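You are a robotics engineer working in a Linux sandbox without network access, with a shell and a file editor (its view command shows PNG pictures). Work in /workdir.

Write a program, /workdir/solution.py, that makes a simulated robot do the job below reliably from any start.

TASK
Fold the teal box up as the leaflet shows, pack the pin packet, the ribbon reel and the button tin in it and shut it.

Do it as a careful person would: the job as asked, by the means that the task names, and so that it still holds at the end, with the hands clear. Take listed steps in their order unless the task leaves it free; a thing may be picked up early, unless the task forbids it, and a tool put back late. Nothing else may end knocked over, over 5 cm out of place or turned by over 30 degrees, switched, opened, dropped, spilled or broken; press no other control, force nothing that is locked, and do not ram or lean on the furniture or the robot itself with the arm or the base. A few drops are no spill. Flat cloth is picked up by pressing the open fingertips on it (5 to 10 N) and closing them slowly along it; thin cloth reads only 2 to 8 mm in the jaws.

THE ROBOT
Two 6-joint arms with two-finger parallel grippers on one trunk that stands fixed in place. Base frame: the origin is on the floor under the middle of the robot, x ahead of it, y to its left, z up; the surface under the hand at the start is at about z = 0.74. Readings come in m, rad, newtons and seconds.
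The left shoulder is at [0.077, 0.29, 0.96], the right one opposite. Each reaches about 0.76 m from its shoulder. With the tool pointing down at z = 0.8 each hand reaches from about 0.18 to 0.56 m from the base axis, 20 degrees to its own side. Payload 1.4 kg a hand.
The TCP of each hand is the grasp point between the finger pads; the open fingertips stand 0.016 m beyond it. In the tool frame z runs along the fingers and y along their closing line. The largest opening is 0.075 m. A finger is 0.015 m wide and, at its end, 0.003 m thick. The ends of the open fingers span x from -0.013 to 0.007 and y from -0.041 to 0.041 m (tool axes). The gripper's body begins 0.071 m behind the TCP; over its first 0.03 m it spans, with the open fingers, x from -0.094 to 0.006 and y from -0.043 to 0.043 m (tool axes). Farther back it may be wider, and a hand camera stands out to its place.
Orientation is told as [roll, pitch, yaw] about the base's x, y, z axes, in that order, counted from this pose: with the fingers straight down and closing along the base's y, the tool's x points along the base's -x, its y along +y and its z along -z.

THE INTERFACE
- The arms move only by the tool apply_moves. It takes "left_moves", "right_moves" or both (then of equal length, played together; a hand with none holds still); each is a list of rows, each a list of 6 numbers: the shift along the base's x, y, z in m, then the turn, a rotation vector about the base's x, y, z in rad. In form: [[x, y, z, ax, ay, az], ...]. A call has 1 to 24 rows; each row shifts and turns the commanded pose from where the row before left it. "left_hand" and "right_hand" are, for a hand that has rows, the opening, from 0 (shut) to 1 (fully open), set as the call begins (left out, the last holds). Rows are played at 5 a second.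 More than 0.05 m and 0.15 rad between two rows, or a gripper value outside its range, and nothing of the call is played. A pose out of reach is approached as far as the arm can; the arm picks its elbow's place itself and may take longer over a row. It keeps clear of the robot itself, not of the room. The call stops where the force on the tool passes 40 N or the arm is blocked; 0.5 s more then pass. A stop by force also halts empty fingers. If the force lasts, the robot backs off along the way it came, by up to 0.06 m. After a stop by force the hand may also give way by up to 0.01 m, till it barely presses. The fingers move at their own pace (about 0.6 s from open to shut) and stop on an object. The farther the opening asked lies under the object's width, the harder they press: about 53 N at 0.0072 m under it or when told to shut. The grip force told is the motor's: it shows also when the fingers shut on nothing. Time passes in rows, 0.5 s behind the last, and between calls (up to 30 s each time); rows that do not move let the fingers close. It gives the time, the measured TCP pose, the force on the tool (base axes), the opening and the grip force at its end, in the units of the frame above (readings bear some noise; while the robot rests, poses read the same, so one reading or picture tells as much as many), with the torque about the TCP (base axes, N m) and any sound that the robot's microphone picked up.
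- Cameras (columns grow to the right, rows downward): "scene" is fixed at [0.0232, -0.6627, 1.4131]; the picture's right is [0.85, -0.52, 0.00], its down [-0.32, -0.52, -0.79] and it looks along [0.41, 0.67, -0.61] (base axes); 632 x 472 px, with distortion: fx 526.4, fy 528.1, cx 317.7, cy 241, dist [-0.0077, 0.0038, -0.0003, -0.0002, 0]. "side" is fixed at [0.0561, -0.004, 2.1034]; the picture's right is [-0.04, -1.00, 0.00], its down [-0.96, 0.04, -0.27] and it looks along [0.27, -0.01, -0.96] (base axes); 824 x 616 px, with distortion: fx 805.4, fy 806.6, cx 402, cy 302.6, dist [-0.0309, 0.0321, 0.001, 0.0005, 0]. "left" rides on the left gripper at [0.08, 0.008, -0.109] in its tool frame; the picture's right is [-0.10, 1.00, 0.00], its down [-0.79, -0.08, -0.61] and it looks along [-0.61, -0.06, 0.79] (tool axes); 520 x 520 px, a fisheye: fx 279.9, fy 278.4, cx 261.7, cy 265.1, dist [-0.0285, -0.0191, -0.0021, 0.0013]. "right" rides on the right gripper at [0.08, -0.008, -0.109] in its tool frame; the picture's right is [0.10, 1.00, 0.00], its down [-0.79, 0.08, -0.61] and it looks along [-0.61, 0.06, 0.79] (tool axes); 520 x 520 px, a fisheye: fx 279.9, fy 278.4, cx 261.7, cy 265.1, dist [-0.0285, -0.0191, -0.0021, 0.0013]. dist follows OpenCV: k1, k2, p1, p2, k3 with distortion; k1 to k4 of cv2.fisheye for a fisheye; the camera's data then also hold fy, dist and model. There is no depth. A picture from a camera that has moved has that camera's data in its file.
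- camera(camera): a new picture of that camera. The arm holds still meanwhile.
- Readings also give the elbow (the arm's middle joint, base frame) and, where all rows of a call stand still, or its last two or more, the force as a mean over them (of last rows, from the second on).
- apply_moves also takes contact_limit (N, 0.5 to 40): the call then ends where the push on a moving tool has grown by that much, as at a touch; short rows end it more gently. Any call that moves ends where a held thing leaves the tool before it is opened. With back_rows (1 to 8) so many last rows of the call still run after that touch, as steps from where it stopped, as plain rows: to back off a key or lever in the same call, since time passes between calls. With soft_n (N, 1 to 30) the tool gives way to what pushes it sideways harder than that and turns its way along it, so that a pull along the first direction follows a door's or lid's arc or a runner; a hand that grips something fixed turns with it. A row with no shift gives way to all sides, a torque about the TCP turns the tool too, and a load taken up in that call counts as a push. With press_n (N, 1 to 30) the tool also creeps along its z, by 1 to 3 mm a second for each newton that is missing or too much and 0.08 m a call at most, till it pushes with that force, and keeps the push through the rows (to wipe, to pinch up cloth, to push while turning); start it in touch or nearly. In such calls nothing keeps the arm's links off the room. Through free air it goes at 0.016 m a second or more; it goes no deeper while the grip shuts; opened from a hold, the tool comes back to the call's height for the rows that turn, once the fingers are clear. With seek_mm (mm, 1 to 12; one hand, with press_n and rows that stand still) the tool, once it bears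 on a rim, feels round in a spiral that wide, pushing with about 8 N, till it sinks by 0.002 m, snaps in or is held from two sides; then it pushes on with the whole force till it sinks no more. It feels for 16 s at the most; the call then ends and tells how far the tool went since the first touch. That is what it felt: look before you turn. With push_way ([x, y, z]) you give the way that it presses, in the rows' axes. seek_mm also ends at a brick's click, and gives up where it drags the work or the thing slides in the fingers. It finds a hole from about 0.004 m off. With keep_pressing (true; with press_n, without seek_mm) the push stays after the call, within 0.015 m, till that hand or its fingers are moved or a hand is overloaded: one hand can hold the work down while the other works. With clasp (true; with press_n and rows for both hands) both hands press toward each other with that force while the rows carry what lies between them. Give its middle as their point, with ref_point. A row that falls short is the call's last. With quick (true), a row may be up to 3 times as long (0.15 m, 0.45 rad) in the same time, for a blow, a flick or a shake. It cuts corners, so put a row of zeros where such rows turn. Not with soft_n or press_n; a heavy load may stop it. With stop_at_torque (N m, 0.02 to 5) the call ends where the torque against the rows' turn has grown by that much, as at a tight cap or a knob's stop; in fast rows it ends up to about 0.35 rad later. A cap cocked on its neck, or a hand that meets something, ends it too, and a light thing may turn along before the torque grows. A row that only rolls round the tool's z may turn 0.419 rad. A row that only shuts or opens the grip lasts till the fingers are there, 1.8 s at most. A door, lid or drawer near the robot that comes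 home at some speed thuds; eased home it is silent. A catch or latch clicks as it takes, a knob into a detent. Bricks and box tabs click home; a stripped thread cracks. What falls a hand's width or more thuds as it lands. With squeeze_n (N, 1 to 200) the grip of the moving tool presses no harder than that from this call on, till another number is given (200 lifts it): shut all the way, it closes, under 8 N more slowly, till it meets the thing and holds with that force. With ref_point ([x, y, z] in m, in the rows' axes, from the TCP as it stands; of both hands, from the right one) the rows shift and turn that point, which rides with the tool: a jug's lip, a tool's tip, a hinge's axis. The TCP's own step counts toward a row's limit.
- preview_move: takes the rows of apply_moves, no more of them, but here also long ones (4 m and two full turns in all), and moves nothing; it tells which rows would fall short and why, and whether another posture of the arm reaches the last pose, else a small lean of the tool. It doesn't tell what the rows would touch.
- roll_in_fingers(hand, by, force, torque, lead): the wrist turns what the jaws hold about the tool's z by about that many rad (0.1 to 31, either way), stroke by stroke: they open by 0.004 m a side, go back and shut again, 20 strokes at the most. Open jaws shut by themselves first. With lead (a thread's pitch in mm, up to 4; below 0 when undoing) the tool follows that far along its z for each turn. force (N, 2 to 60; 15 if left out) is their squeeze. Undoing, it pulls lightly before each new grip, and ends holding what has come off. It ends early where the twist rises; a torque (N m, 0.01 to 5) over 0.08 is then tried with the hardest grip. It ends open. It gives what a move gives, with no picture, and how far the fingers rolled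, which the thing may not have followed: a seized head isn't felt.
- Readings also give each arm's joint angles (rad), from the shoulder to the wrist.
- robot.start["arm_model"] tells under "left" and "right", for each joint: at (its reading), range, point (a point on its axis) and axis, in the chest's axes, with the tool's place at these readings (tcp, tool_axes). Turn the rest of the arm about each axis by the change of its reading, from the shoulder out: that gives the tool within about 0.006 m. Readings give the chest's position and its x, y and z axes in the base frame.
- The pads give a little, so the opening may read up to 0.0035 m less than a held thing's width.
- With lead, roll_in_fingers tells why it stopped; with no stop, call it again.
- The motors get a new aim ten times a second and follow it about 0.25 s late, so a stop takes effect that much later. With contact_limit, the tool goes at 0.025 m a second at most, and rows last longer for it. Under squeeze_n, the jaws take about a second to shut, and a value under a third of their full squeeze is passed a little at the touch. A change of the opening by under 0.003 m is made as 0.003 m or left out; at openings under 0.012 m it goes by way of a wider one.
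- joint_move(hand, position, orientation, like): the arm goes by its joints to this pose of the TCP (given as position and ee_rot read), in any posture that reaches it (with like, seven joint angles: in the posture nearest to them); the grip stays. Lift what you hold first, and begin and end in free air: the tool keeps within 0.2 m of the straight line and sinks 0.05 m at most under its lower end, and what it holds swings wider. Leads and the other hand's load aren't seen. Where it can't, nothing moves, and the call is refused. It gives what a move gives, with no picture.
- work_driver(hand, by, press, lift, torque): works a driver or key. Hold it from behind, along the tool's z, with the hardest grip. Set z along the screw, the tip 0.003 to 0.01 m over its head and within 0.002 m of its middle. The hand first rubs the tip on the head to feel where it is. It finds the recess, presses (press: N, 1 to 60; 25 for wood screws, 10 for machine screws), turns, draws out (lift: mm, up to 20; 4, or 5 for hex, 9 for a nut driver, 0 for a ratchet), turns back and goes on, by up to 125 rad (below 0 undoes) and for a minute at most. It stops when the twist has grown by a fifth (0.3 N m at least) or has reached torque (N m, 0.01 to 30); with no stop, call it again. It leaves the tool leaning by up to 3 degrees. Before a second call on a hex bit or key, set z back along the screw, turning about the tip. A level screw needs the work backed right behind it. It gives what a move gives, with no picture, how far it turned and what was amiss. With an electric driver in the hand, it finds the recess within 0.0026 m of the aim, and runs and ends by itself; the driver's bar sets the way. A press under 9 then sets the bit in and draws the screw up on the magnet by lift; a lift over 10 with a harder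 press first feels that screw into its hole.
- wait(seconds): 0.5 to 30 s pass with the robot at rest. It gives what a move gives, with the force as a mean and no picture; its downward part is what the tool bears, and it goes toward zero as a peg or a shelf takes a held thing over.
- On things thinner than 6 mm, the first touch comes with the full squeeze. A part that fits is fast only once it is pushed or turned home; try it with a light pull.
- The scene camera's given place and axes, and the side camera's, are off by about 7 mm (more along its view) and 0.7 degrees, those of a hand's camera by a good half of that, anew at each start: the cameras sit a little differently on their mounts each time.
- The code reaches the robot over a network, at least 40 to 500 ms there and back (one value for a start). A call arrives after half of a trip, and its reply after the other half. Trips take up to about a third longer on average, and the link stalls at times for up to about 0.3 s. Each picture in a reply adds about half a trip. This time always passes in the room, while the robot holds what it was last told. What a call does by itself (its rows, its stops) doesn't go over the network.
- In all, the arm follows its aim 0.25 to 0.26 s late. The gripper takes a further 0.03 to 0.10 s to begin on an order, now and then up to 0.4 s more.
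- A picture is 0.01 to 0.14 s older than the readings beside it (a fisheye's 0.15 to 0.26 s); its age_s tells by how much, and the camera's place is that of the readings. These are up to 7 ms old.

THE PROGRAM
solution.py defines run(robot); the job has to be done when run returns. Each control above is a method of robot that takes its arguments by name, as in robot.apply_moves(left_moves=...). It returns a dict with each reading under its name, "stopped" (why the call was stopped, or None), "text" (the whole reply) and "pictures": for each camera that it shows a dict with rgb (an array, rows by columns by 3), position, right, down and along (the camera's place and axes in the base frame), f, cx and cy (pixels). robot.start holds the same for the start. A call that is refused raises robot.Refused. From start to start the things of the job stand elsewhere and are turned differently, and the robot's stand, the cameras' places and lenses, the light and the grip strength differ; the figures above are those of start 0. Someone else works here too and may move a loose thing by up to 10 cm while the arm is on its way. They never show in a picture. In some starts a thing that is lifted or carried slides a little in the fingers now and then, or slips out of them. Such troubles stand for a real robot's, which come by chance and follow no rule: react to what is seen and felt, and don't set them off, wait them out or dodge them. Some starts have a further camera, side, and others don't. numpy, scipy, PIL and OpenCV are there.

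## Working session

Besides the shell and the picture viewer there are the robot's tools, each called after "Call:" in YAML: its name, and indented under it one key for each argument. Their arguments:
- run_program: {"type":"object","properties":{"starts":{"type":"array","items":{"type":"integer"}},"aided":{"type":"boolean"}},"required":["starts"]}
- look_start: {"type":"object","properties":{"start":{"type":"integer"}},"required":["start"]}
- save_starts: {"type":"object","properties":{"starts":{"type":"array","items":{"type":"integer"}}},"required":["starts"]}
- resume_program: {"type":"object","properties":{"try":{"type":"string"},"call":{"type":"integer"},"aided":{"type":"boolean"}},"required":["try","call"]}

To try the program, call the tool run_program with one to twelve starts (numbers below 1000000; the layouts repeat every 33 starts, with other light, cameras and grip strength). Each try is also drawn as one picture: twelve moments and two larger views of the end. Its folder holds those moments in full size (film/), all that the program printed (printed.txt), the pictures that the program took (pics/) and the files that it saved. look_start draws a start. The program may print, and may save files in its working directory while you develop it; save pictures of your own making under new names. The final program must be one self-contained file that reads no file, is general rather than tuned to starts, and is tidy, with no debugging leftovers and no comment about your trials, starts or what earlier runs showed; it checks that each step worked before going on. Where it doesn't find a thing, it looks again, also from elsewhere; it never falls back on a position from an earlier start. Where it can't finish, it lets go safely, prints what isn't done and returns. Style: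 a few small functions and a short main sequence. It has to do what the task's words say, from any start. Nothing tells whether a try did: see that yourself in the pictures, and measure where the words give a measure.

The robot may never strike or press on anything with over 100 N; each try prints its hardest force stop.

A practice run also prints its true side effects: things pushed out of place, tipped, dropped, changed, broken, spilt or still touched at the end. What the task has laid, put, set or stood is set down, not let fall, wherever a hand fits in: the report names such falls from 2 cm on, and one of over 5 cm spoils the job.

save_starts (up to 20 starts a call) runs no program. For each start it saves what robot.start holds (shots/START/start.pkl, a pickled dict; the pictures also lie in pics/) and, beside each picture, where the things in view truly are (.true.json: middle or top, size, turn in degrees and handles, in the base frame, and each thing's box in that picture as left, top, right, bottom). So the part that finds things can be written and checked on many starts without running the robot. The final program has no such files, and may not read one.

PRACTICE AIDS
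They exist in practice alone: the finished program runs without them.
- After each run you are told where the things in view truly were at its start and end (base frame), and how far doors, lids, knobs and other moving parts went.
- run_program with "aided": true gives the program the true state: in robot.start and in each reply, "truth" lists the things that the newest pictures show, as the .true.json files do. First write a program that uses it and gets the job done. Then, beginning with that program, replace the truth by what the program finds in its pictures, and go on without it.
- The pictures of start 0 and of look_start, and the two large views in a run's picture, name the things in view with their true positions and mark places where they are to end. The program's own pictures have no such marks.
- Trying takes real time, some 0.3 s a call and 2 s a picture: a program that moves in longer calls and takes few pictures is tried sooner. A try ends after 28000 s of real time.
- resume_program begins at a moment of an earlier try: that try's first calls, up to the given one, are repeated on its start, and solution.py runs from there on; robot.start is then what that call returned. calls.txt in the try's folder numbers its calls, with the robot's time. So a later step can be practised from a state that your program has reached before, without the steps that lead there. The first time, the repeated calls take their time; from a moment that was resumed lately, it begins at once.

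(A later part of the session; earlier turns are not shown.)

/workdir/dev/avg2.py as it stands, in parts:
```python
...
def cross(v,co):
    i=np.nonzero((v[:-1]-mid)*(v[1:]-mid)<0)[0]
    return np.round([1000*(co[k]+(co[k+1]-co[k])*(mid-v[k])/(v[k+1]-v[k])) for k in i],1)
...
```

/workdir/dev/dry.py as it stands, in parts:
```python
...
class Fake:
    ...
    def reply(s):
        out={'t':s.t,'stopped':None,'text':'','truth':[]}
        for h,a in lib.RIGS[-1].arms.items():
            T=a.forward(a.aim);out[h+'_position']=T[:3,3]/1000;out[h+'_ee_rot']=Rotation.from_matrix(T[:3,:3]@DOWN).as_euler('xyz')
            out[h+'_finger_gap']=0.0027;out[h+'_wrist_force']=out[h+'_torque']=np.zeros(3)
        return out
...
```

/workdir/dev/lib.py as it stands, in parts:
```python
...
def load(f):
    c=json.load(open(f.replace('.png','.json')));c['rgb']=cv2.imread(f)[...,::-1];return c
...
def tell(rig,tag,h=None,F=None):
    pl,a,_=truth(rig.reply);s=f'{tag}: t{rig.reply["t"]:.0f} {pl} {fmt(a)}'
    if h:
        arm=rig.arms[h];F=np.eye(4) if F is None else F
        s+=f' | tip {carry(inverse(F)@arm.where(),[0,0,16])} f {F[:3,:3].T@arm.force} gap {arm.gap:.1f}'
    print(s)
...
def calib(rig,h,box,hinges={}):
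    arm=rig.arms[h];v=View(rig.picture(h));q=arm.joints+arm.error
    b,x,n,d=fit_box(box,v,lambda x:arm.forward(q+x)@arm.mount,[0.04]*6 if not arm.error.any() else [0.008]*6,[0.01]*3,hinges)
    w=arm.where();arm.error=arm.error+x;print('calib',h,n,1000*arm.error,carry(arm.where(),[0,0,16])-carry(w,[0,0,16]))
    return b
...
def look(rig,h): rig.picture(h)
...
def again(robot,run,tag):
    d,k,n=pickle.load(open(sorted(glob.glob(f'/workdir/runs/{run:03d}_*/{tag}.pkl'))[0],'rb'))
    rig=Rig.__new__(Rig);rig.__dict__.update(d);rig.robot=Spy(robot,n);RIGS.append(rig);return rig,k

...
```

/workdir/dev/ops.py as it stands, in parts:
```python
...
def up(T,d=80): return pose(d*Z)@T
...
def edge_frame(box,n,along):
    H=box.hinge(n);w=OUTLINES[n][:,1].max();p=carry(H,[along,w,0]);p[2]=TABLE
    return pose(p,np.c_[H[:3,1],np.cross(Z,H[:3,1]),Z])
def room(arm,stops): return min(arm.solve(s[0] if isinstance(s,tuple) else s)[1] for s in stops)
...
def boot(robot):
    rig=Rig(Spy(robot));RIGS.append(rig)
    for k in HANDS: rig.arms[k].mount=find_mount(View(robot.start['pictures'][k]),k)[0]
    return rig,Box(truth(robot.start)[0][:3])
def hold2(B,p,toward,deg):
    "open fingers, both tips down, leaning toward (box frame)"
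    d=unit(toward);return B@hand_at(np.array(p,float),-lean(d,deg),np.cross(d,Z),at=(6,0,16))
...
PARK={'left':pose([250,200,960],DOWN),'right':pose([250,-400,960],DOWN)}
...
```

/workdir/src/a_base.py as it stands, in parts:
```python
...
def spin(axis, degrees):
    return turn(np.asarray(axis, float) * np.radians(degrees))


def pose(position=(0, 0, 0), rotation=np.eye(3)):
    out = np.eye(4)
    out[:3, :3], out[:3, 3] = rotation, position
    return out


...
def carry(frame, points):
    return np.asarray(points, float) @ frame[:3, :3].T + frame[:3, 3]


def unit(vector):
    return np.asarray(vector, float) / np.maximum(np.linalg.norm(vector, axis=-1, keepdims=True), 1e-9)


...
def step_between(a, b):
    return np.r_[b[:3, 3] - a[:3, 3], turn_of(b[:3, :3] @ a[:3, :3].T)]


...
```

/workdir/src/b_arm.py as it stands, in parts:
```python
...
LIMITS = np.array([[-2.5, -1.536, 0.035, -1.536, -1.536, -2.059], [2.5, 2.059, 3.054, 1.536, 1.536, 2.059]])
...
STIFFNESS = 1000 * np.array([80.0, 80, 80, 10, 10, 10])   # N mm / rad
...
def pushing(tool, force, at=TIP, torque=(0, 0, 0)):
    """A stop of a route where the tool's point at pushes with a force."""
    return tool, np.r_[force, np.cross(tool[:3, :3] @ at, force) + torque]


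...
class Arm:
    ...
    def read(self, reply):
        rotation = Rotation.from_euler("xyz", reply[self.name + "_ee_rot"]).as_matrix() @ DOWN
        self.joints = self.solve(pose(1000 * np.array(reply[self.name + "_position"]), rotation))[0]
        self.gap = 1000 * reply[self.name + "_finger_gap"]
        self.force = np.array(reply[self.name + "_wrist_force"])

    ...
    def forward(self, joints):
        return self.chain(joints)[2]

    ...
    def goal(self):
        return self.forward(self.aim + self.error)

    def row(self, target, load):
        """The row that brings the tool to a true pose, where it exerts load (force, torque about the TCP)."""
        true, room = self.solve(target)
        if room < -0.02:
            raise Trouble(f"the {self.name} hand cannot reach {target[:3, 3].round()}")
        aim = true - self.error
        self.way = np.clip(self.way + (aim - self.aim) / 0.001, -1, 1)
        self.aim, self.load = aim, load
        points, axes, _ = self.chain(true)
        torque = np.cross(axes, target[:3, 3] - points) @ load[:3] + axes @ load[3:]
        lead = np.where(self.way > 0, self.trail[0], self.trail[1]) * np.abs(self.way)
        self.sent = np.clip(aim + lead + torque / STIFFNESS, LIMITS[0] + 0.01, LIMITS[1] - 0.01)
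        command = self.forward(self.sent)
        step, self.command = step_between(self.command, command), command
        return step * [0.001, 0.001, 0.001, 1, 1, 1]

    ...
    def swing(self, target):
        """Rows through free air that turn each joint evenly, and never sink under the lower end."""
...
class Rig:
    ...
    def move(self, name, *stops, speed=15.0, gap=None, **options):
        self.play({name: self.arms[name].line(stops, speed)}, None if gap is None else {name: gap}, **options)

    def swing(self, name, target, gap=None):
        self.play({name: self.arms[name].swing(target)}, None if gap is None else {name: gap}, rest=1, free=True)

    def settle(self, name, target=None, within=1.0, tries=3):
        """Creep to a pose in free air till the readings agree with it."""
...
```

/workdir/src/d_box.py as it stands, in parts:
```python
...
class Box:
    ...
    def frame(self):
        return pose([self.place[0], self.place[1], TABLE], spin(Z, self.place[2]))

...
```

```bash
cd /workdir; cat > /tmp/v.py <<'EOF'
import sys;sys.path.insert(0,'/workdir/dev')
from ops import *
class R_: start=None;Refused=None
for run,tag in ((29,'held'),(35,'held'),(38,'rolled'),(34,'down'),(36,'slid'),(38,'down'),(31,'down')):
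    rig,k=again(R_,run,tag)
    for h,a in rig.arms.items():
        s=step_between(a.forward(a.joints),a.command)
        print(run,tag,h,'load',a.load[:3],'lag',s[:3],round(np.linalg.norm(s[:3])),'rot',round(np.linalg.norm(s[3:]),3),'dq',(1000*(a.sent-a.joints)).round(),'f',a.force)
rig,k=again(R_,38,'rolled');box=k['box'];L=rig.arms['left']
w=carry(box.frame(),[-15,215,3]);d=unit((L.base-w)*[1,1,0]);T=hold2(np.eye(4),w,d,46);L.row(*pushing(T,-12*Z,(6,0,16)));s=step_between(L.forward(L.aim),L.command);print(s[:3],np.linalg.norm(s[:3]),np.linalg.norm(s[3:]),1000*L.error,1000*(L.sent-L.aim))
rig,k=again(R_,35,'rolled');L=rig.arms['left'];q=L.joints;L.row(*pushing(up(L.goal(),-3),-16*Z));s=step_between(L.forward(q),L.command);print(s[:3],np.linalg.norm(s[:3]),np.linalg.norm(s[3:]),1000*(L.sent-q))
EOF
python3 /tmp/v.py; grep -h "blocked" runs/*/printed.txt | grep -v Trouble | sort | uniq -c
```

```text
29 held left load [  0.   0. -12.] lag [-56.9  54.4 -92.5] 121 rot 0.307 dq [ -0. 105.  65. 137.  -7.  18.] f [-1.3  2.1 15. ]
29 held right load [0. 0. 0.] lag [ 3.7  0.8 13. ] 14 rot 0.039 dq [ -3. -29. -11.   8. -13.  16.] f [-0.9  0.4 -2.1]
35 held left load [ 0.  0. -8.] lag [-18.9  33.5 -66.2] 77 rot 0.175 dq [ -4.  93.  17.  67.  -4. -12.] f [-1.3  4.8 10.4]
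35 held right load [0. 0. 0.] lag [ 5.8 -5.   6.5] 10 rot 0.043 dq [  3. -20.  -9. -10.  15.  13.] f [ 1.1  0.1 -0.7]
38 rolled left load [  0.   0. -12.] lag [-31.4  59.6 -91. ] 113 rot 0.284 dq [ -0. 103.  61. 117.  11.   9.] f [ 0.1 -0.5 12.1]
38 rolled right load [-0.1 -0.1  0. ] lag [ 0.8  7.2 17.8] 19 rot 0.025 dq [  9. -40. -10.  34. -24.   5.] f [-0.5 -0.9 -0.4]
34 down left load [  0.   0. -12.] lag [-57.5  55.5 -91.3] 121 rot 0.315 dq [ -4. 101.  63. 150. -22.  26.] f [-0.4  1.5 14.2]
34 down right load [-1.6 -2.5 -4. ] lag [ -2.7  -7.5 -38.3] 39 rot 0.09 dq [  20.   94.   35. -132.   89.   26.] f [-3.8 -2.3 26.5]
36 slid left load [ 0.  0. -8.] lag [-21.3  34.5 -64.3] 76 rot 0.181 dq [-4. 83. 27. 73.  5. -4.] f [-0.2  2.6  9.3]
36 slid right load [ 0.  0. -8.] lag [-18.2   1.3 -41.6] 45 rot 0.062 dq [  1. 104.  49. -96.  21.  -9.] f [-1.3  0.9 25.9]
38 down left load [  0.   0. -12.] lag [-31.2  59.7 -91.1] 113 rot 0.284 dq [ -0. 104.  60. 118.   9.   7.] f [ 0.2 -0.1 12.9]
38 down right load [ -6.2 -10.3 -14. ] lag [ -4.7 -12.9 -50.4] 52 rot 0.027 dq [ -26.   92.   43. -155.   33.  -34.] f [ 4.   7.7 19.9]
31 down left load [  0.   0. -12.] lag [-57.5  55.4 -91.4] 121 rot 0.315 dq [ -4. 101.  62. 150. -22.  26.] f [ 0.5  1.8 13.3]
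31 down right load [-1.1 -1.7 -4. ] lag [ -9.5  -6.9 -40.4] 42 rot 0.109 dq [  25.   99.   40. -118.  105.   12.] f [-3.  -4.3 28.4]
[ -58.7   68.1 -116.5] 147.14270267032867 0.35568340257686454 [ 34.8  43.6 -48.2  55.   38.3  22.3] [  6.  117.4  89.2 148.1  16.9  16.9]
[ -50.2   86.6 -127. ] 161.73314369572785 0.3845742971331997 [ -4.5 147.  117.4 119.6  21.   -0.5]
      1 [117] stopped in row 11 (left hand): the arm was blocked (hand on something outside); the commanded pose is now the measured one
      1 [141] stopped in row 5 (left hand): the arm was blocked; the commanded pose is now the measured one
      1 [157] stopped in row 10 (left hand): the arm was blocked (hand on something outside); the commanded pose is now the measured one
```

```bash
cd /workdir; python3 - <<'EOF'
s=open('src/b_arm.py').read()
s=s.replace("""        self.sent = np.clip(aim + lead + torque / STIFFNESS, LIMITS[0] + 0.01, LIMITS[1] - 0.01)
""","""        bend = torque / STIFFNESS
        bend /= max(1, np.linalg.norm(bend @ axes) / 0.25, np.linalg.norm(bend @ np.cross(axes, target[:3, 3] - points)) / 95)
        self.sent = np.clip(aim + lead + bend, LIMITS[0] + 0.01, LIMITS[1] - 0.01)
""")
open('src/b_arm.py','w').write(s)
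EOF
python3 /tmp/v.py | tail -2
```

```text
[-43.1  50.7 -94.2] 115.36315143856378 0.26914474792821147 [ 34.8  43.6 -48.2  55.   38.3  22.3] [  6.   92.6  74.2 101.2  16.9  16.9]
[-30.6  51.8 -92. ] 109.9352832995817 0.23697871746855534 [ -4.5 101.6  90.1  45.2   8.8  -0.5]
```

Call:
resume_program:
  try: "038_start26"
  call: 151
  aided: true

```text
start 26: the program ran to its end; ended at 438 s after 16 calls; force stops 0; side effects: notions lid is still touched; picture: runs/040_start26/film.png
truly, at the start (base frame, m): teal box middle [0.429, -0.182, 0.741], turned -87.0 degrees; pin packet middle [0.438, 0.128, 0.756], turned -87.0 degrees; teal box inside top [0.431, -0.182, 0.743], turned -87.0 degrees; ribbon reel middle [0.363, 0.122, 0.756], turned 90.0 degrees; button tin middle [0.287, 0.131, 0.756], turned -98.0 degrees; teal box left front ear middle [0.323, -0.085, 0.741], turned to -0.0 degrees (shut 90.0, open 0.0); goods tray middle [0.363, 0.127, 0.745], turned -90.0 degrees; teal box wall top middle [0.306, -0.189, 0.741], turned to -0.0 degrees (shut 90.0, open 0.0); teal box front wall middle [0.331, -0.188, 0.741], turned to -0.0 degrees (shut 90.0, open 0.0); teal box inner wall middle [0.282, -0.191, 0.741], turned to 0.0 degrees (shut 90.0, open 0.0); teal box left side middle [0.423, -0.079, 0.741], turned to 0.0 degrees (shut 90.0, open 0.0); teal box right front ear middle [0.335, -0.291, 0.741], turned to -0.0 degrees (shut 90.0, open 0.0); teal box right side middle [0.435, -0.285, 0.741], turned to 0.0 degrees (shut 90.0, open 0.0); teal box left back ear middle [0.521, -0.074, 0.741], turned to 0.0 degrees (shut 90.0, open 0.0); teal box back wall middle [0.527, -0.177, 0.741], turned to -0.0 degrees (shut 90.0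, open 0.0); teal box right back ear middle [0.533, -0.28, 0.741], turned to 0.0 degrees (shut 90.0, open 0.0)
truly, at the end (base frame, m): teal box middle [0.359, -0.345, 0.742], turned -46.0 degrees; pin packet middle [0.438, 0.128, 0.756], turned -87.0 degrees; teal box inside top [0.36, -0.344, 0.743], turned -46.0 degrees; ribbon reel middle [0.363, 0.122, 0.756], turned 90.0 degrees; button tin middle [0.287, 0.131, 0.756], turned -98.0 degrees; teal box lid middle [0.497, -0.213, 0.741], turned to 0.9 degrees (shut 90.0, open 0.0); teal box left lid wing middle [0.434, -0.144, 0.742], turned to 1.0 degrees (shut 90.0, open 0.0); teal box lid flap middle [0.561, -0.151, 0.742], turned to 1.2 degrees (shut 90.0, open 0.0); teal box wall top middle [0.306, -0.397, 0.785], turned to 79.5 degrees (shut 90.0, open 0.0); teal box inner wall middle [0.309, -0.394, 0.765], turned to 99.4 degrees (shut 90.0, open 0.0); teal box front wall middle [0.304, -0.399, 0.763], turned to 89.4 degrees (shut 90.0, open 0.0); teal box left front ear middle [0.268, -0.357, 0.763], turned to 89.5 degrees (shut 90.0, open 0.0); teal box left side middle [0.302, -0.287, 0.763], turned to 89.3 degrees (shut 90.0, open 0.0); teal box right front ear middle [0.344, -0.436, 0.763], turned to 89.5 degrees (shut 90.0, open 0.0); teal box right side middle [0.416, -0.404, 0.764], turned to 89.3 degrees (shut 90.0, open 0.0); teal box back wall middle [0.43, -0.277, 0.742], turned to -1.1 degrees (shut 90.0, open 0.0)
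truly, parts that move: teal box left front ear turns from 90 (shut) to 0 (open) degrees: -0 at the start, -0 to 89.7 on the way, 89.5 at the end; teal box wall top turns from 90 (shut) to 0 (open) degrees: -0 at the start, -0 to 80.8 on the way, 79.5 at the end; teal box front wall turns from 90 (shut) to 0 (open) degrees: -0 at the start, -0 to 90.1 on the way, 89.4 at the end; teal box inner wall turns from 90 (shut) to 0 (open) degrees: 0 at the start, 0 to 113.2 on the way, 99.4 at the end; teal box left side turns from 90 (shut) to 0 (open) degrees: 0 at the start, 0 to 89.5 on the way, 89.3 at the end; teal box right front ear turns from 90 (shut) to 0 (open) degrees: -0 at the start, -0 to 89.7 on the way, 89.5 at the end; teal box right side turns from 90 (shut) to 0 (open) degrees: 0 at the start, 0 to 89.5 on the way, 89.3 at the end; teal box left back ear turns from 90 (shut) to 0 (open) degrees: 0 at the start, 0 to 82.4 on the way, 79.7 at the end
[ 361. -328.  -48.] F52 Rim38 In59 LS87 LF89 LB82 RS82 RF81 RB80
held: t420 [ 361. -328.  -48.  742.    0.] F52 Rim38 In59 LF89 RS82 RF81 | tip [-17.8 217.3   0.7] f [-2.4 -1.2 11.7] gap 75.0
mark held: call 157
sweep0: t427 [ 361. -328.  -48.  741.    0.] F75 Rim47 In75 LS88 LF88 RS88 RF88 | tip [  0.8 -61.3  60.8] f [-1.6 -1.   5.5] gap 64.8
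   P [-29.2 -56.6  46. ] Q [ 30.8 -66.   75.7]
sweep1: t429 [ 361. -328.  -48.  741.    0.] F80 Rim38 In95 LS89 LF89 RS89 RF89 | tip [  0.1 -62.   55.6] f [-8.6  9.2 22.3] gap 64.7
   P [-30.  -59.5  40.5] Q [ 30.3 -64.5  70.7]
mark sw1: call 160
sweep2: t430 [ 361. -341.  -46.  742.    0.] F82 Rim37 In98 LS90 LF89 RS90 RF89 | tip [ -2.4 -65.1  56. ] f [-6.8  9.9 17.7] gap 64.7
   P [-31.8 -61.6  39.6] Q [ 26.9 -68.6  72.3]
mark sw2: call 161
sweep3: t431 [ 359. -344.  -46.  742.    0.] F90 Rim67 In113 LS89 LF90 RS89 RF90 | tip [ -6.7 -70.3  33.9] f [-1.7  8.3  7.2] gap 65.1
   P [-36.3 -66.9  18. ] Q [ 23.  -73.7  49.9]
[163] heard: click, click
sweep4: t433 [ 359. -345.  -46.  742.    0.] F90 Rim80 In100 LS89 LF90 RS89 RF90 | tip [ -7.5 -69.7  32. ] f [-5.   8.8 16.2] gap 65.1
   P [-37.  -66.5  15.9] Q [ 22.1 -72.9  48.1]
sweep5: t434 [ 359. -345.  -46.  742.    0.] F90 Rim81 In100 LS89 LF90 RS89 RF90 | tip [ -7.2 -69.4  30.7] f [-6.9 11.  22.3] gap 65.2
   P [-36.5 -66.2  14.2] Q [ 22.1 -72.6  47.1]
mark down: call 165
free: t438 [ 359. -345.  -46.  742.    0.] F89 Rim80 In99 LS89 LF90 RS89 RF90 | tip [ 14.6 -30.7  87.5] f [-0.6 -0.2 -0.3] gap 64.9
mark rolled: call 167
```

```bash
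cd /workdir; cp solution.py old/click040.py; cat >> dev/ops.py <<'EOF'
def clamp_pose(E,sg,d,g,alpha,z=2.7,dn=0,lift=0,psi=0):
    "E on the edge; the pin's tip d inside the edge; alpha rolls the outer finger up"
    R=spin(X,psi)@spin(Y,-alpha)@np.c_[np.cross(X*sg,-Z),X*sg,-Z];at=np.array([0,-sg*(g/2+1.35),16])
    T=E@pose(np.array([-d,0,z])-R@at,R)
    return pushing(T,-dn*Z,at,torque=-E[:3,1]*lift*g)
def clamp_lift(rig,h,box,n,along=0,top=35,sq=12,dn=12,hook=None):
    arm=rig.arms[h];E=edge_frame(box,n,along);w=OUTLINES[n][:,1].max()
    sg=max((1,-1),key=lambda s:room(arm,[clamp_pose(E,s,71,75,a) for a in (0,top)]+[clamp_pose(E,s,71,75,0,60)]))
    C=lambda *a,**k:clamp_pose(E,sg,*a,**k)
    rig.swing(h,C(71,75,-3,60)[0],gap=75);rig.move(h,C(71,75,-3,15),free=True,speed=12);rig.settle(h);calib(rig,h,box);rig.settle(h,C(71,75,-3,8)[0])
    rig.move(h,C(71,75,-3),C(71,75,-3,dn=dn),speed=8,rest=1);tell(rig,' down',h,E)
    rig.move(h,C(71,70,-3,dn=dn),gap=0,squeeze_n=sq,rest=4);tell(rig,' shut',h,E);print('   grip',rig.reply.get(h+'_grasp_force'))
    g=70
    for a in (6,14,24,top):
        rig.move(h,C(71,g,a,dn=dn,lift=5.5),speed=10,rest=1);g=max(arm.gap,50);tell(rig,f' roll{a}',h,E)
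    rig.move(h,C(71,g,top*.55,dn=3),speed=20);rig.move(h,C(71,g,top*.55,5),gap=75,squeeze_n=200);rig.move(h,C(71,75,10,60));tell(rig,' free',h,E)
EOF
cat > solution.py <<'EOF'
import sys;sys.path.insert(0,'/workdir/dev')
from ops import *
def run(robot):
    rig,box=boot(robot);h='right';arm=rig.arms[h]
    rig.swing('left',PARK['left'])
    n=min(('left side','right side'),key=lambda n:abs(np.linalg.norm((edge_frame(box,n,0)[:3,3]-arm.base)[:2])-350));print(n,box.place)
    clamp_lift(rig,h,box,n);look(rig,h)
EOF
for s in 26 8 4; do python3 dev/dry.py $s 2>&1 | grep -av '^ *File\|\^\^\|  P \|grip' | tail -9; done
```

```text
[1] 
right side [ 429. -182.  -87.]
 down: t10 room 0.30 arms 151 table 66
 shut: t12 room 0.82 arms 382 table 66
 roll6: t14 room 0.79 arms 360 table 69
 roll14: t16 room 0.75 arms 332 table 64
 roll24: t17 room 0.67 arms 306 table 57
 roll35: t19 room 0.55 arms 278 table 46
 free: t24 room 0.60 arms 291 table 51
[1] 
right side [ 409. -145.  -89.]
 down: t10 room 0.11 arms 152 table 66
 shut: t12 room 0.88 arms 352 table 66
 roll6: t14 room 0.82 arms 328 table 69
 roll14: t16 room 0.74 arms 297 table 64
 roll24: t18 room 0.63 arms 269 table 57
 roll35: t20 room 0.47 arms 240 table 46
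 free: t24 room 0.55 arms 253 table 51
[1] 
right side [327. -17. 176.]
 down: t13 room 0.25 arms 67 table 66
 shut: t15 room 0.96 arms 72 table 66
 roll6: t17 room 0.83 arms 63 table 69
 roll14: t18 room 0.69 arms 63 table 64
 roll24: t20 room 0.51 arms 61 table 57
 roll35: t22 room 0.28 arms 64 table 46
 free: t27 room 0.40 arms 57 table 51
```

Call:
run_program:
  starts: [26,8,4]
  aided: true

```text
start 26: the program ran to its end; ended at 30 s after 20 calls; force stops 0; side effects: none; picture: runs/041_start26/film.png
truly, at the start (base frame, m): teal box middle [0.429, -0.182, 0.741], turned -87.0 degrees; pin packet middle [0.438, 0.128, 0.756], turned -87.0 degrees; teal box inside top [0.431, -0.182, 0.743], turned -87.0 degrees; ribbon reel middle [0.363, 0.122, 0.756], turned 90.0 degrees; button tin middle [0.287, 0.131, 0.756], turned -98.0 degrees; teal box left front ear middle [0.323, -0.085, 0.741], turned to -0.0 degrees (shut 90.0, open 0.0); goods tray middle [0.363, 0.127, 0.745], turned -90.0 degrees; teal box wall top middle [0.306, -0.189, 0.741], turned to -0.0 degrees (shut 90.0, open 0.0); teal box front wall middle [0.331, -0.188, 0.741], turned to -0.0 degrees (shut 90.0, open 0.0); teal box inner wall middle [0.282, -0.191, 0.741], turned to 0.0 degrees (shut 90.0, open 0.0); teal box left side middle [0.423, -0.079, 0.741], turned to 0.0 degrees (shut 90.0, open 0.0); teal box right front ear middle [0.335, -0.291, 0.741], turned to -0.0 degrees (shut 90.0, open 0.0); teal box right side middle [0.435, -0.285, 0.741], turned to 0.0 degrees (shut 90.0, open 0.0); teal box left back ear middle [0.521, -0.074, 0.741], turned to 0.0 degrees (shut 90.0, open 0.0); teal box back wall middle [0.527, -0.177, 0.741], turned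 to -0.0 degrees (shut 90.0, open 0.0); teal box right back ear middle [0.533, -0.28, 0.741], turned to 0.0 degrees (shut 90.0, open 0.0)
truly, at the end (base frame, m): teal box middle [0.428, -0.181, 0.741], turned -87.0 degrees; pin packet middle [0.438, 0.128, 0.756], turned -87.0 degrees; teal box inside top [0.43, -0.181, 0.743], turned -87.0 degrees; ribbon reel middle [0.363, 0.122, 0.756], turned 90.0 degrees; button tin middle [0.287, 0.131, 0.756], turned -98.0 degrees; teal box right side middle [0.433, -0.284, 0.742], turned to 1.4 degrees (shut 90.0, open 0.0); teal box right back ear middle [0.531, -0.279, 0.742], turned to 0.5 degrees (shut 90.0, open 0.0); teal box right front ear middle [0.333, -0.289, 0.742], turned to 0.0 degrees (shut 90.0, open 0.0); teal box front wall middle [0.33, -0.186, 0.742], turned to 0.1 degrees (shut 90.0, open 0.0); teal box back wall middle [0.526, -0.176, 0.741], turned to 0.0 degrees (shut 90.0, open 0.0); teal box wall top middle [0.305, -0.187, 0.742], turned to 0.0 degrees (shut 90.0, open 0.0); teal box inner wall middle [0.281, -0.189, 0.742], turned to 0.0 degrees (shut 90.0, open 0.0); teal box left side middle [0.423, -0.078, 0.742], turned to 0.1 degrees (shut 90.0, open 0.0); teal box right lid wing middle [0.627, -0.265, 0.742], turned to 0.1 degrees (shut 90.0, open 0.0); teal box lid middle [0.619, -0.172, 0.742], turned to 0.0 degrees (shut 90.0, open 0.0); teal box left back ear middle [0.521, -0.074, 0.742], turned to 0.0 degrees (shut 90.0, open 0.0)
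truly, parts that move: teal box left front ear turns from 90 (shut) to 0 (open) degrees: -0 at the start, -0 to -0 on the way, 0 at the end; teal box wall top turns from 90 (shut) to 0 (open) degrees: -0 at the start, -0 to -0 on the way, 0 at the end; teal box front wall turns from 90 (shut) to 0 (open) degrees: -0 at the start, -0 to 0.1 on the way, 0.1 at the end; teal box inner wall turns from 90 (shut) to 0 (open) degrees: 0 at the start, 0 to 0 on the way, 0 at the end; teal box left side turns from 90 (shut) to 0 (open) degrees: 0 at the start, 0 to 0.1 on the way, 0.1 at the end; teal box right front ear turns from 90 (shut) to 0 (open) degrees: -0 at the start, -0 to -0 on the way, 0 at the end; teal box right side turns from 90 (shut) to 0 (open) degrees: 0 at the start, 0 to 13.3 on the way, 1.4 at the end; teal box left back ear turns from 90 (shut) to 0 (open) degrees: 0 at the start, 0 to 0 on the way, 0 at the end
right side [ 429. -182.  -87.]
calib right 131 [ -8.4 -33.5  50.6 -56.9 -18.8  10.8] [1.6 0.8 1.3]
 down: t16 [ 429. -182.  -87.  741.    0.]  | tip [-30.1   1.3   1.6] f [-1.  -1.2 15.9] gap 74.7
 shut: t18 [ 429. -185.  -87.  741.    0.]  | tip [-32.1   1.3   1.8] f [ 1.4 -1.1 15.1] gap 67.7
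   grip 10.8
 roll6: t20 [ 429. -185.  -87.  741.    0.] RS13 | tip [-31.8   2.4   7.3] f [ 1.6 -1.9 10.5] gap 67.1
 roll14: t22 [ 430. -188.  -86.  741.    0.]  | tip [-35.3   2.2  11. ] f [-0.2 -1.  12.9] gap 53.7
 roll24: t23 [ 430. -193.  -86.  741.    0.]  | tip [-43.4   3.4  11. ] f [ 0.5 -0.9 10.4] gap 27.1
 roll35: t25 [ 430. -198.  -85.  741.    0.]  | tip [-51.1   4.1   5.8] f [ 0.7 -1.6  7.7] gap 0.0
 free: t30 [ 428. -181.  -87.  741.    0.]  | tip [-32.2   2.1  64.6] f [-0.  -0.4 -0.6] gap 74.7

start 8: the program ran to its end; ended at 31 s after 19 calls; force stops 0; side effects: none; picture: runs/041_start8/film.png
truly, at the start (base frame, m): teal box middle [0.409, -0.145, 0.741], turned -89.0 degrees; pin packet middle [0.428, 0.155, 0.756], turned 138.0 degrees; teal box inside top [0.41, -0.145, 0.743], turned -89.0 degrees; ribbon reel middle [0.477, 0.212, 0.756], turned -45.0 degrees; button tin middle [0.538, 0.259, 0.756], turned 127.0 degrees; teal box left front ear middle [0.307, -0.043, 0.741], turned to -0.0 degrees (shut 90.0, open 0.0); teal box inner wall middle [0.261, -0.147, 0.741], turned to 0.0 degrees (shut 90.0, open 0.0); teal box wall top middle [0.286, -0.146, 0.741], turned to -0.0 degrees (shut 90.0, open 0.0); teal box front wall middle [0.31, -0.146, 0.741], turned to -0.0 degrees (shut 90.0, open 0.0); teal box left side middle [0.408, -0.042, 0.741], turned to 0.0 degrees (shut 90.0, open 0.0); teal box right front ear middle [0.31, -0.249, 0.741], turned to -0.0 degrees (shut 90.0, open 0.0); goods tray middle [0.481, 0.208, 0.745], turned 135.0 degrees; teal box right side middle [0.41, -0.248, 0.741], turned to 0.0 degrees (shut 90.0, open 0.0); teal box left back ear middle [0.505, -0.041, 0.741], turned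 to 0.0 degrees (shut 90.0, open 0.0); teal box back wall middle [0.507, -0.144, 0.741], turned to -0.0 degrees (shut 90.0, open 0.0); teal box right back ear middle [0.507, -0.247, 0.741], turned to 0.0 degrees (shut 90.0, open 0.0)
truly, at the end (base frame, m): teal box middle [0.406, -0.14, 0.741], turned -90.0 degrees; pin packet middle [0.428, 0.155, 0.756], turned 138.0 degrees; teal box inside top [0.407, -0.14, 0.743], turned -90.0 degrees; ribbon reel middle [0.477, 0.212, 0.756], turned -45.0 degrees; button tin middle [0.538, 0.259, 0.756], turned 127.0 degrees; teal box right side middle [0.405, -0.243, 0.744], turned to 6.7 degrees (shut 90.0, open 0.0); teal box right front ear middle [0.305, -0.243, 0.744], turned to 0.0 degrees (shut 90.0, open 0.0); teal box right back ear middle [0.503, -0.243, 0.744], turned to 0.2 degrees (shut 90.0, open 0.0); teal box front wall middle [0.307, -0.14, 0.742], turned to 0.0 degrees (shut 90.0, open 0.0); teal box back wall middle [0.504, -0.141, 0.742], turned to 0.0 degrees (shut 90.0, open 0.0); teal box wall top middle [0.282, -0.14, 0.742], turned to 0.0 degrees (shut 90.0, open 0.0); teal box inner wall middle [0.258, -0.14, 0.742], turned to 0.0 degrees (shut 90.0, open 0.0); teal box left side middle [0.406, -0.037, 0.742], turned to 0.1 degrees (shut 90.0, open 0.0); teal box right lid wing middle [0.599, -0.234, 0.742], turned to 0.1 degrees (shut 90.0, open 0.0); teal box lid middle [0.597, -0.141, 0.742], turned to -0.0 degrees (shut 90.0, open 0.0); teal box left front ear middle [0.306, -0.037, 0.742], turned to -0.0 degrees (shut 90.0, open 0.0)
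truly, parts that move: teal box left front ear turns from 90 (shut) to 0 (open) degrees: -0 at the start, -0 to -0 on the way, -0 at the end; teal box inner wall turns from 90 (shut) to 0 (open) degrees: 0 at the start, 0 to 0 on the way, 0 at the end; teal box wall top turns from 90 (shut) to 0 (open) degrees: -0 at the start, -0 to -0 on the way, 0 at the end; teal box front wall turns from 90 (shut) to 0 (open) degrees: -0 at the start, -0 to 0.2 on the way, 0 at the end; teal box left side turns from 90 (shut) to 0 (open) degrees: 0 at the start, 0 to 0.1 on the way, 0.1 at the end; teal box right front ear turns from 90 (shut) to 0 (open) degrees: -0 at the start, -0 to -0 on the way, 0 at the end; teal box right side turns from 90 (shut) to 0 (open) degrees: 0 at the start, 0 to 13.7 on the way, 6.7 at the end; teal box left back ear turns from 90 (shut) to 0 (open) degrees: 0 at the start, 0 to 0.1 on the way, 0.1 at the end
right side [ 409. -145.  -89.]
calib right 114 [ 11.5 -42.6  63.6 -96.5  -4.9 -88.9] [7.  2.2 0.7]
 down: t17 [ 409. -145.  -89.  741.    0.]  | tip [-30.9   0.5   2.3] f [-3.3  0.1 17. ] gap 74.5
 shut: t19 [ 409. -147.  -89.  741.    0.]  | tip [-31.7   0.7   1.9] f [ 1.7 -1.1 15.6] gap 65.5
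   grip 10.2
 roll6: t20 [ 409. -147.  -89.  741.    0.] RS14 | tip [-31.3   1.    7.3] f [ 2.  -1.3 14.2] gap 64.9
 roll14: t22 [ 409. -147.  -89.  741.    0.] RS7 | tip [-33.2   1.9  12.1] f [-0.1  0.2 12.8] gap 56.4
 roll24: t24 [ 409. -153.  -89.  741.    0.] RS7 | tip [-42.6   3.2  10.4] f [ 0.3 -0.   8.6] gap 23.0
 roll35: t26 [ 409. -157.  -88.  741.    0.] RS7 | tip [-49.5   4.5   6.2] f [ 1.  -0.8  7.2] gap 0.0
 free: t30 [ 406. -140.  -90.  741.    0.] RS7 | tip [-31.5  -1.5  66.6] f [-0.5  0.7 -0.4] gap 74.5

start 4: the program ran to its end; ended at 29 s after 18 calls; force stops 0; side effects: none; picture: runs/041_start4/film.png
truly, at the start (base frame, m): teal box middle [0.327, -0.017, 0.741], turned 176.0 degrees; pin packet middle [0.526, 0.308, 0.756], turned -7.0 degrees; teal box inside top [0.327, -0.019, 0.743], turned 176.0 degrees; ribbon reel middle [0.519, 0.233, 0.756], turned 170.0 degrees; button tin middle [0.497, 0.16, 0.756], turned -18.0 degrees; teal box right side middle [0.224, -0.01, 0.741], turned to 0.0 degrees (shut 90.0, open 0.0); teal box right back ear middle [0.217, -0.107, 0.741], turned to 0.0 degrees (shut 90.0, open 0.0); teal box back wall middle [0.32, -0.115, 0.741], turned to -0.0 degrees (shut 90.0, open 0.0); teal box right front ear middle [0.231, 0.09, 0.741], turned to -0.0 degrees (shut 90.0, open 0.0); teal box front wall middle [0.334, 0.081, 0.741], turned to -0.0 degrees (shut 90.0, open 0.0); teal box inner wall middle [0.337, 0.13, 0.741], turned to 0.0 degrees (shut 90.0, open 0.0); teal box wall top middle [0.335, 0.106, 0.741], turned to -0.0 degrees (shut 90.0, open 0.0); teal box left side middle [0.43, -0.024, 0.741], turned to 0.0 degrees (shut 90.0, open 0.0); teal box left back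 ear middle [0.423, -0.121, 0.741], turned to 0.0 degrees (shut 90.0, open 0.0); teal box right lid wing middle [0.22, -0.204, 0.741], turned to 0.0 degrees (shut 90.0, open 0.0); teal box lid middle [0.313, -0.208, 0.741], turned to 0.0 degrees (shut 90.0, open 0.0)
truly, at the end (base frame, m): teal box middle [0.322, -0.016, 0.741], turned 177.0 degrees; pin packet middle [0.526, 0.308, 0.756], turned -7.0 degrees; teal box inside top [0.322, -0.018, 0.743], turned 177.0 degrees; ribbon reel middle [0.519, 0.233, 0.756], turned 170.0 degrees; button tin middle [0.497, 0.16, 0.756], turned -18.0 degrees; teal box right side middle [0.219, -0.01, 0.742], turned to 0.1 degrees (shut 90.0, open 0.0); teal box right front ear middle [0.225, 0.09, 0.742], turned to 0.0 degrees (shut 90.0, open 0.0); teal box right back ear middle [0.214, -0.108, 0.742], turned to 0.1 degrees (shut 90.0, open 0.0); teal box front wall middle [0.328, 0.082, 0.742], turned to 0.0 degrees (shut 90.0, open 0.0); teal box back wall middle [0.317, -0.114, 0.742], turned to 0.0 degrees (shut 90.0, open 0.0); teal box wall top middle [0.329, 0.107, 0.742], turned to -0.0 degrees (shut 90.0, open 0.0); teal box inner wall middle [0.33, 0.132, 0.742], turned to -0.0 degrees (shut 90.0, open 0.0); teal box left side middle [0.425, -0.022, 0.742], turned to 0.0 degrees (shut 90.0, open 0.0); teal box right lid wing middle [0.218, -0.205, 0.742], turned to 0.0 degrees (shut 90.0, open 0.0); teal box left front ear middle [0.431, 0.079, 0.742], turned to -0.0 degrees (shut 90.0, open 0.0); teal box left back ear middle [0.42, -0.119, 0.742], turned to 0.1 degrees (shut 90.0, open 0.0)
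truly, parts that move: teal box right side turns from 90 (shut) to 0 (open) degrees: 0 at the start, 0 to 0.7 on the way, 0.1 at the end; teal box right back ear turns from 90 (shut) to 0 (open) degrees: 0 at the start, 0 to 0.1 on the way, 0.1 at the end; teal box back wall turns from 90 (shut) to 0 (open) degrees: -0 at the start, -0 to -0 on the way, 0 at the end; teal box right front ear turns from 90 (shut) to 0 (open) degrees: -0 at the start, -0 to -0 on the way, 0 at the end; teal box front wall turns from 90 (shut) to 0 (open) degrees: -0 at the start, -0 to 0.1 on the way, 0 at the end; teal box inner wall turns from 90 (shut) to 0 (open) degrees: 0 at the start, 0 to 0 on the way, -0 at the end; teal box wall top turns from 90 (shut) to 0 (open) degrees: -0 at the start, -0 to -0 on the way, -0 at the end; teal box left side turns from 90 (shut) to 0 (open) degrees: 0 at the start, 0 to 0 on the way, 0 at the end
right side [327. -17. 176.]
calib right 116 [ 16.1  -4.   15.7 -32.7  34.8  27.6] [ 0.9  2.4 -1.4]
[9] right hand out of reach, approached as far as the arm can: row 5 (row 5: the arm would meet the robot's body; short by 0.006 m and 0.017 rad)
 down: t16 [327. -17. 176. 741.   0.]  | tip [-31.3  -0.4  -0.2] f [-0.3  0.5 10. ] gap 75.0
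 shut: t17 [326. -17. 176. 741.   0.]  | tip [-32.3  -0.6   0.2] f [2.2 0.6 8.5] gap 65.7
   grip 7.6
 roll6: t20 [324. -16. 176. 741.   0.]  | tip [-34.4  -0.6   4.9] f [1.1 0.8 7.1] gap 49.3
 roll14: t21 [320. -16. 177. 741.   0.]  | tip [-42.1  -1.4   5.2] f [1.7 0.3 6. ] gap 24.5
 roll24: t23 [315. -15. 177. 741.   0.]  | tip [-48.2  -1.6   2.8] f [2.2 1.1 4.5] gap 0.0
 roll35: t24 [321. -14. 177. 741.   0.]  | tip [-54.4  -3.4   2.8] f [3.5 2.4 3.3] gap 0.0
 free: t28 [322. -16. 177. 741.   0.]  | tip [-43.5  -5.8  74.1] f [-1.3 -1.9  0.9] gap 75.0
```

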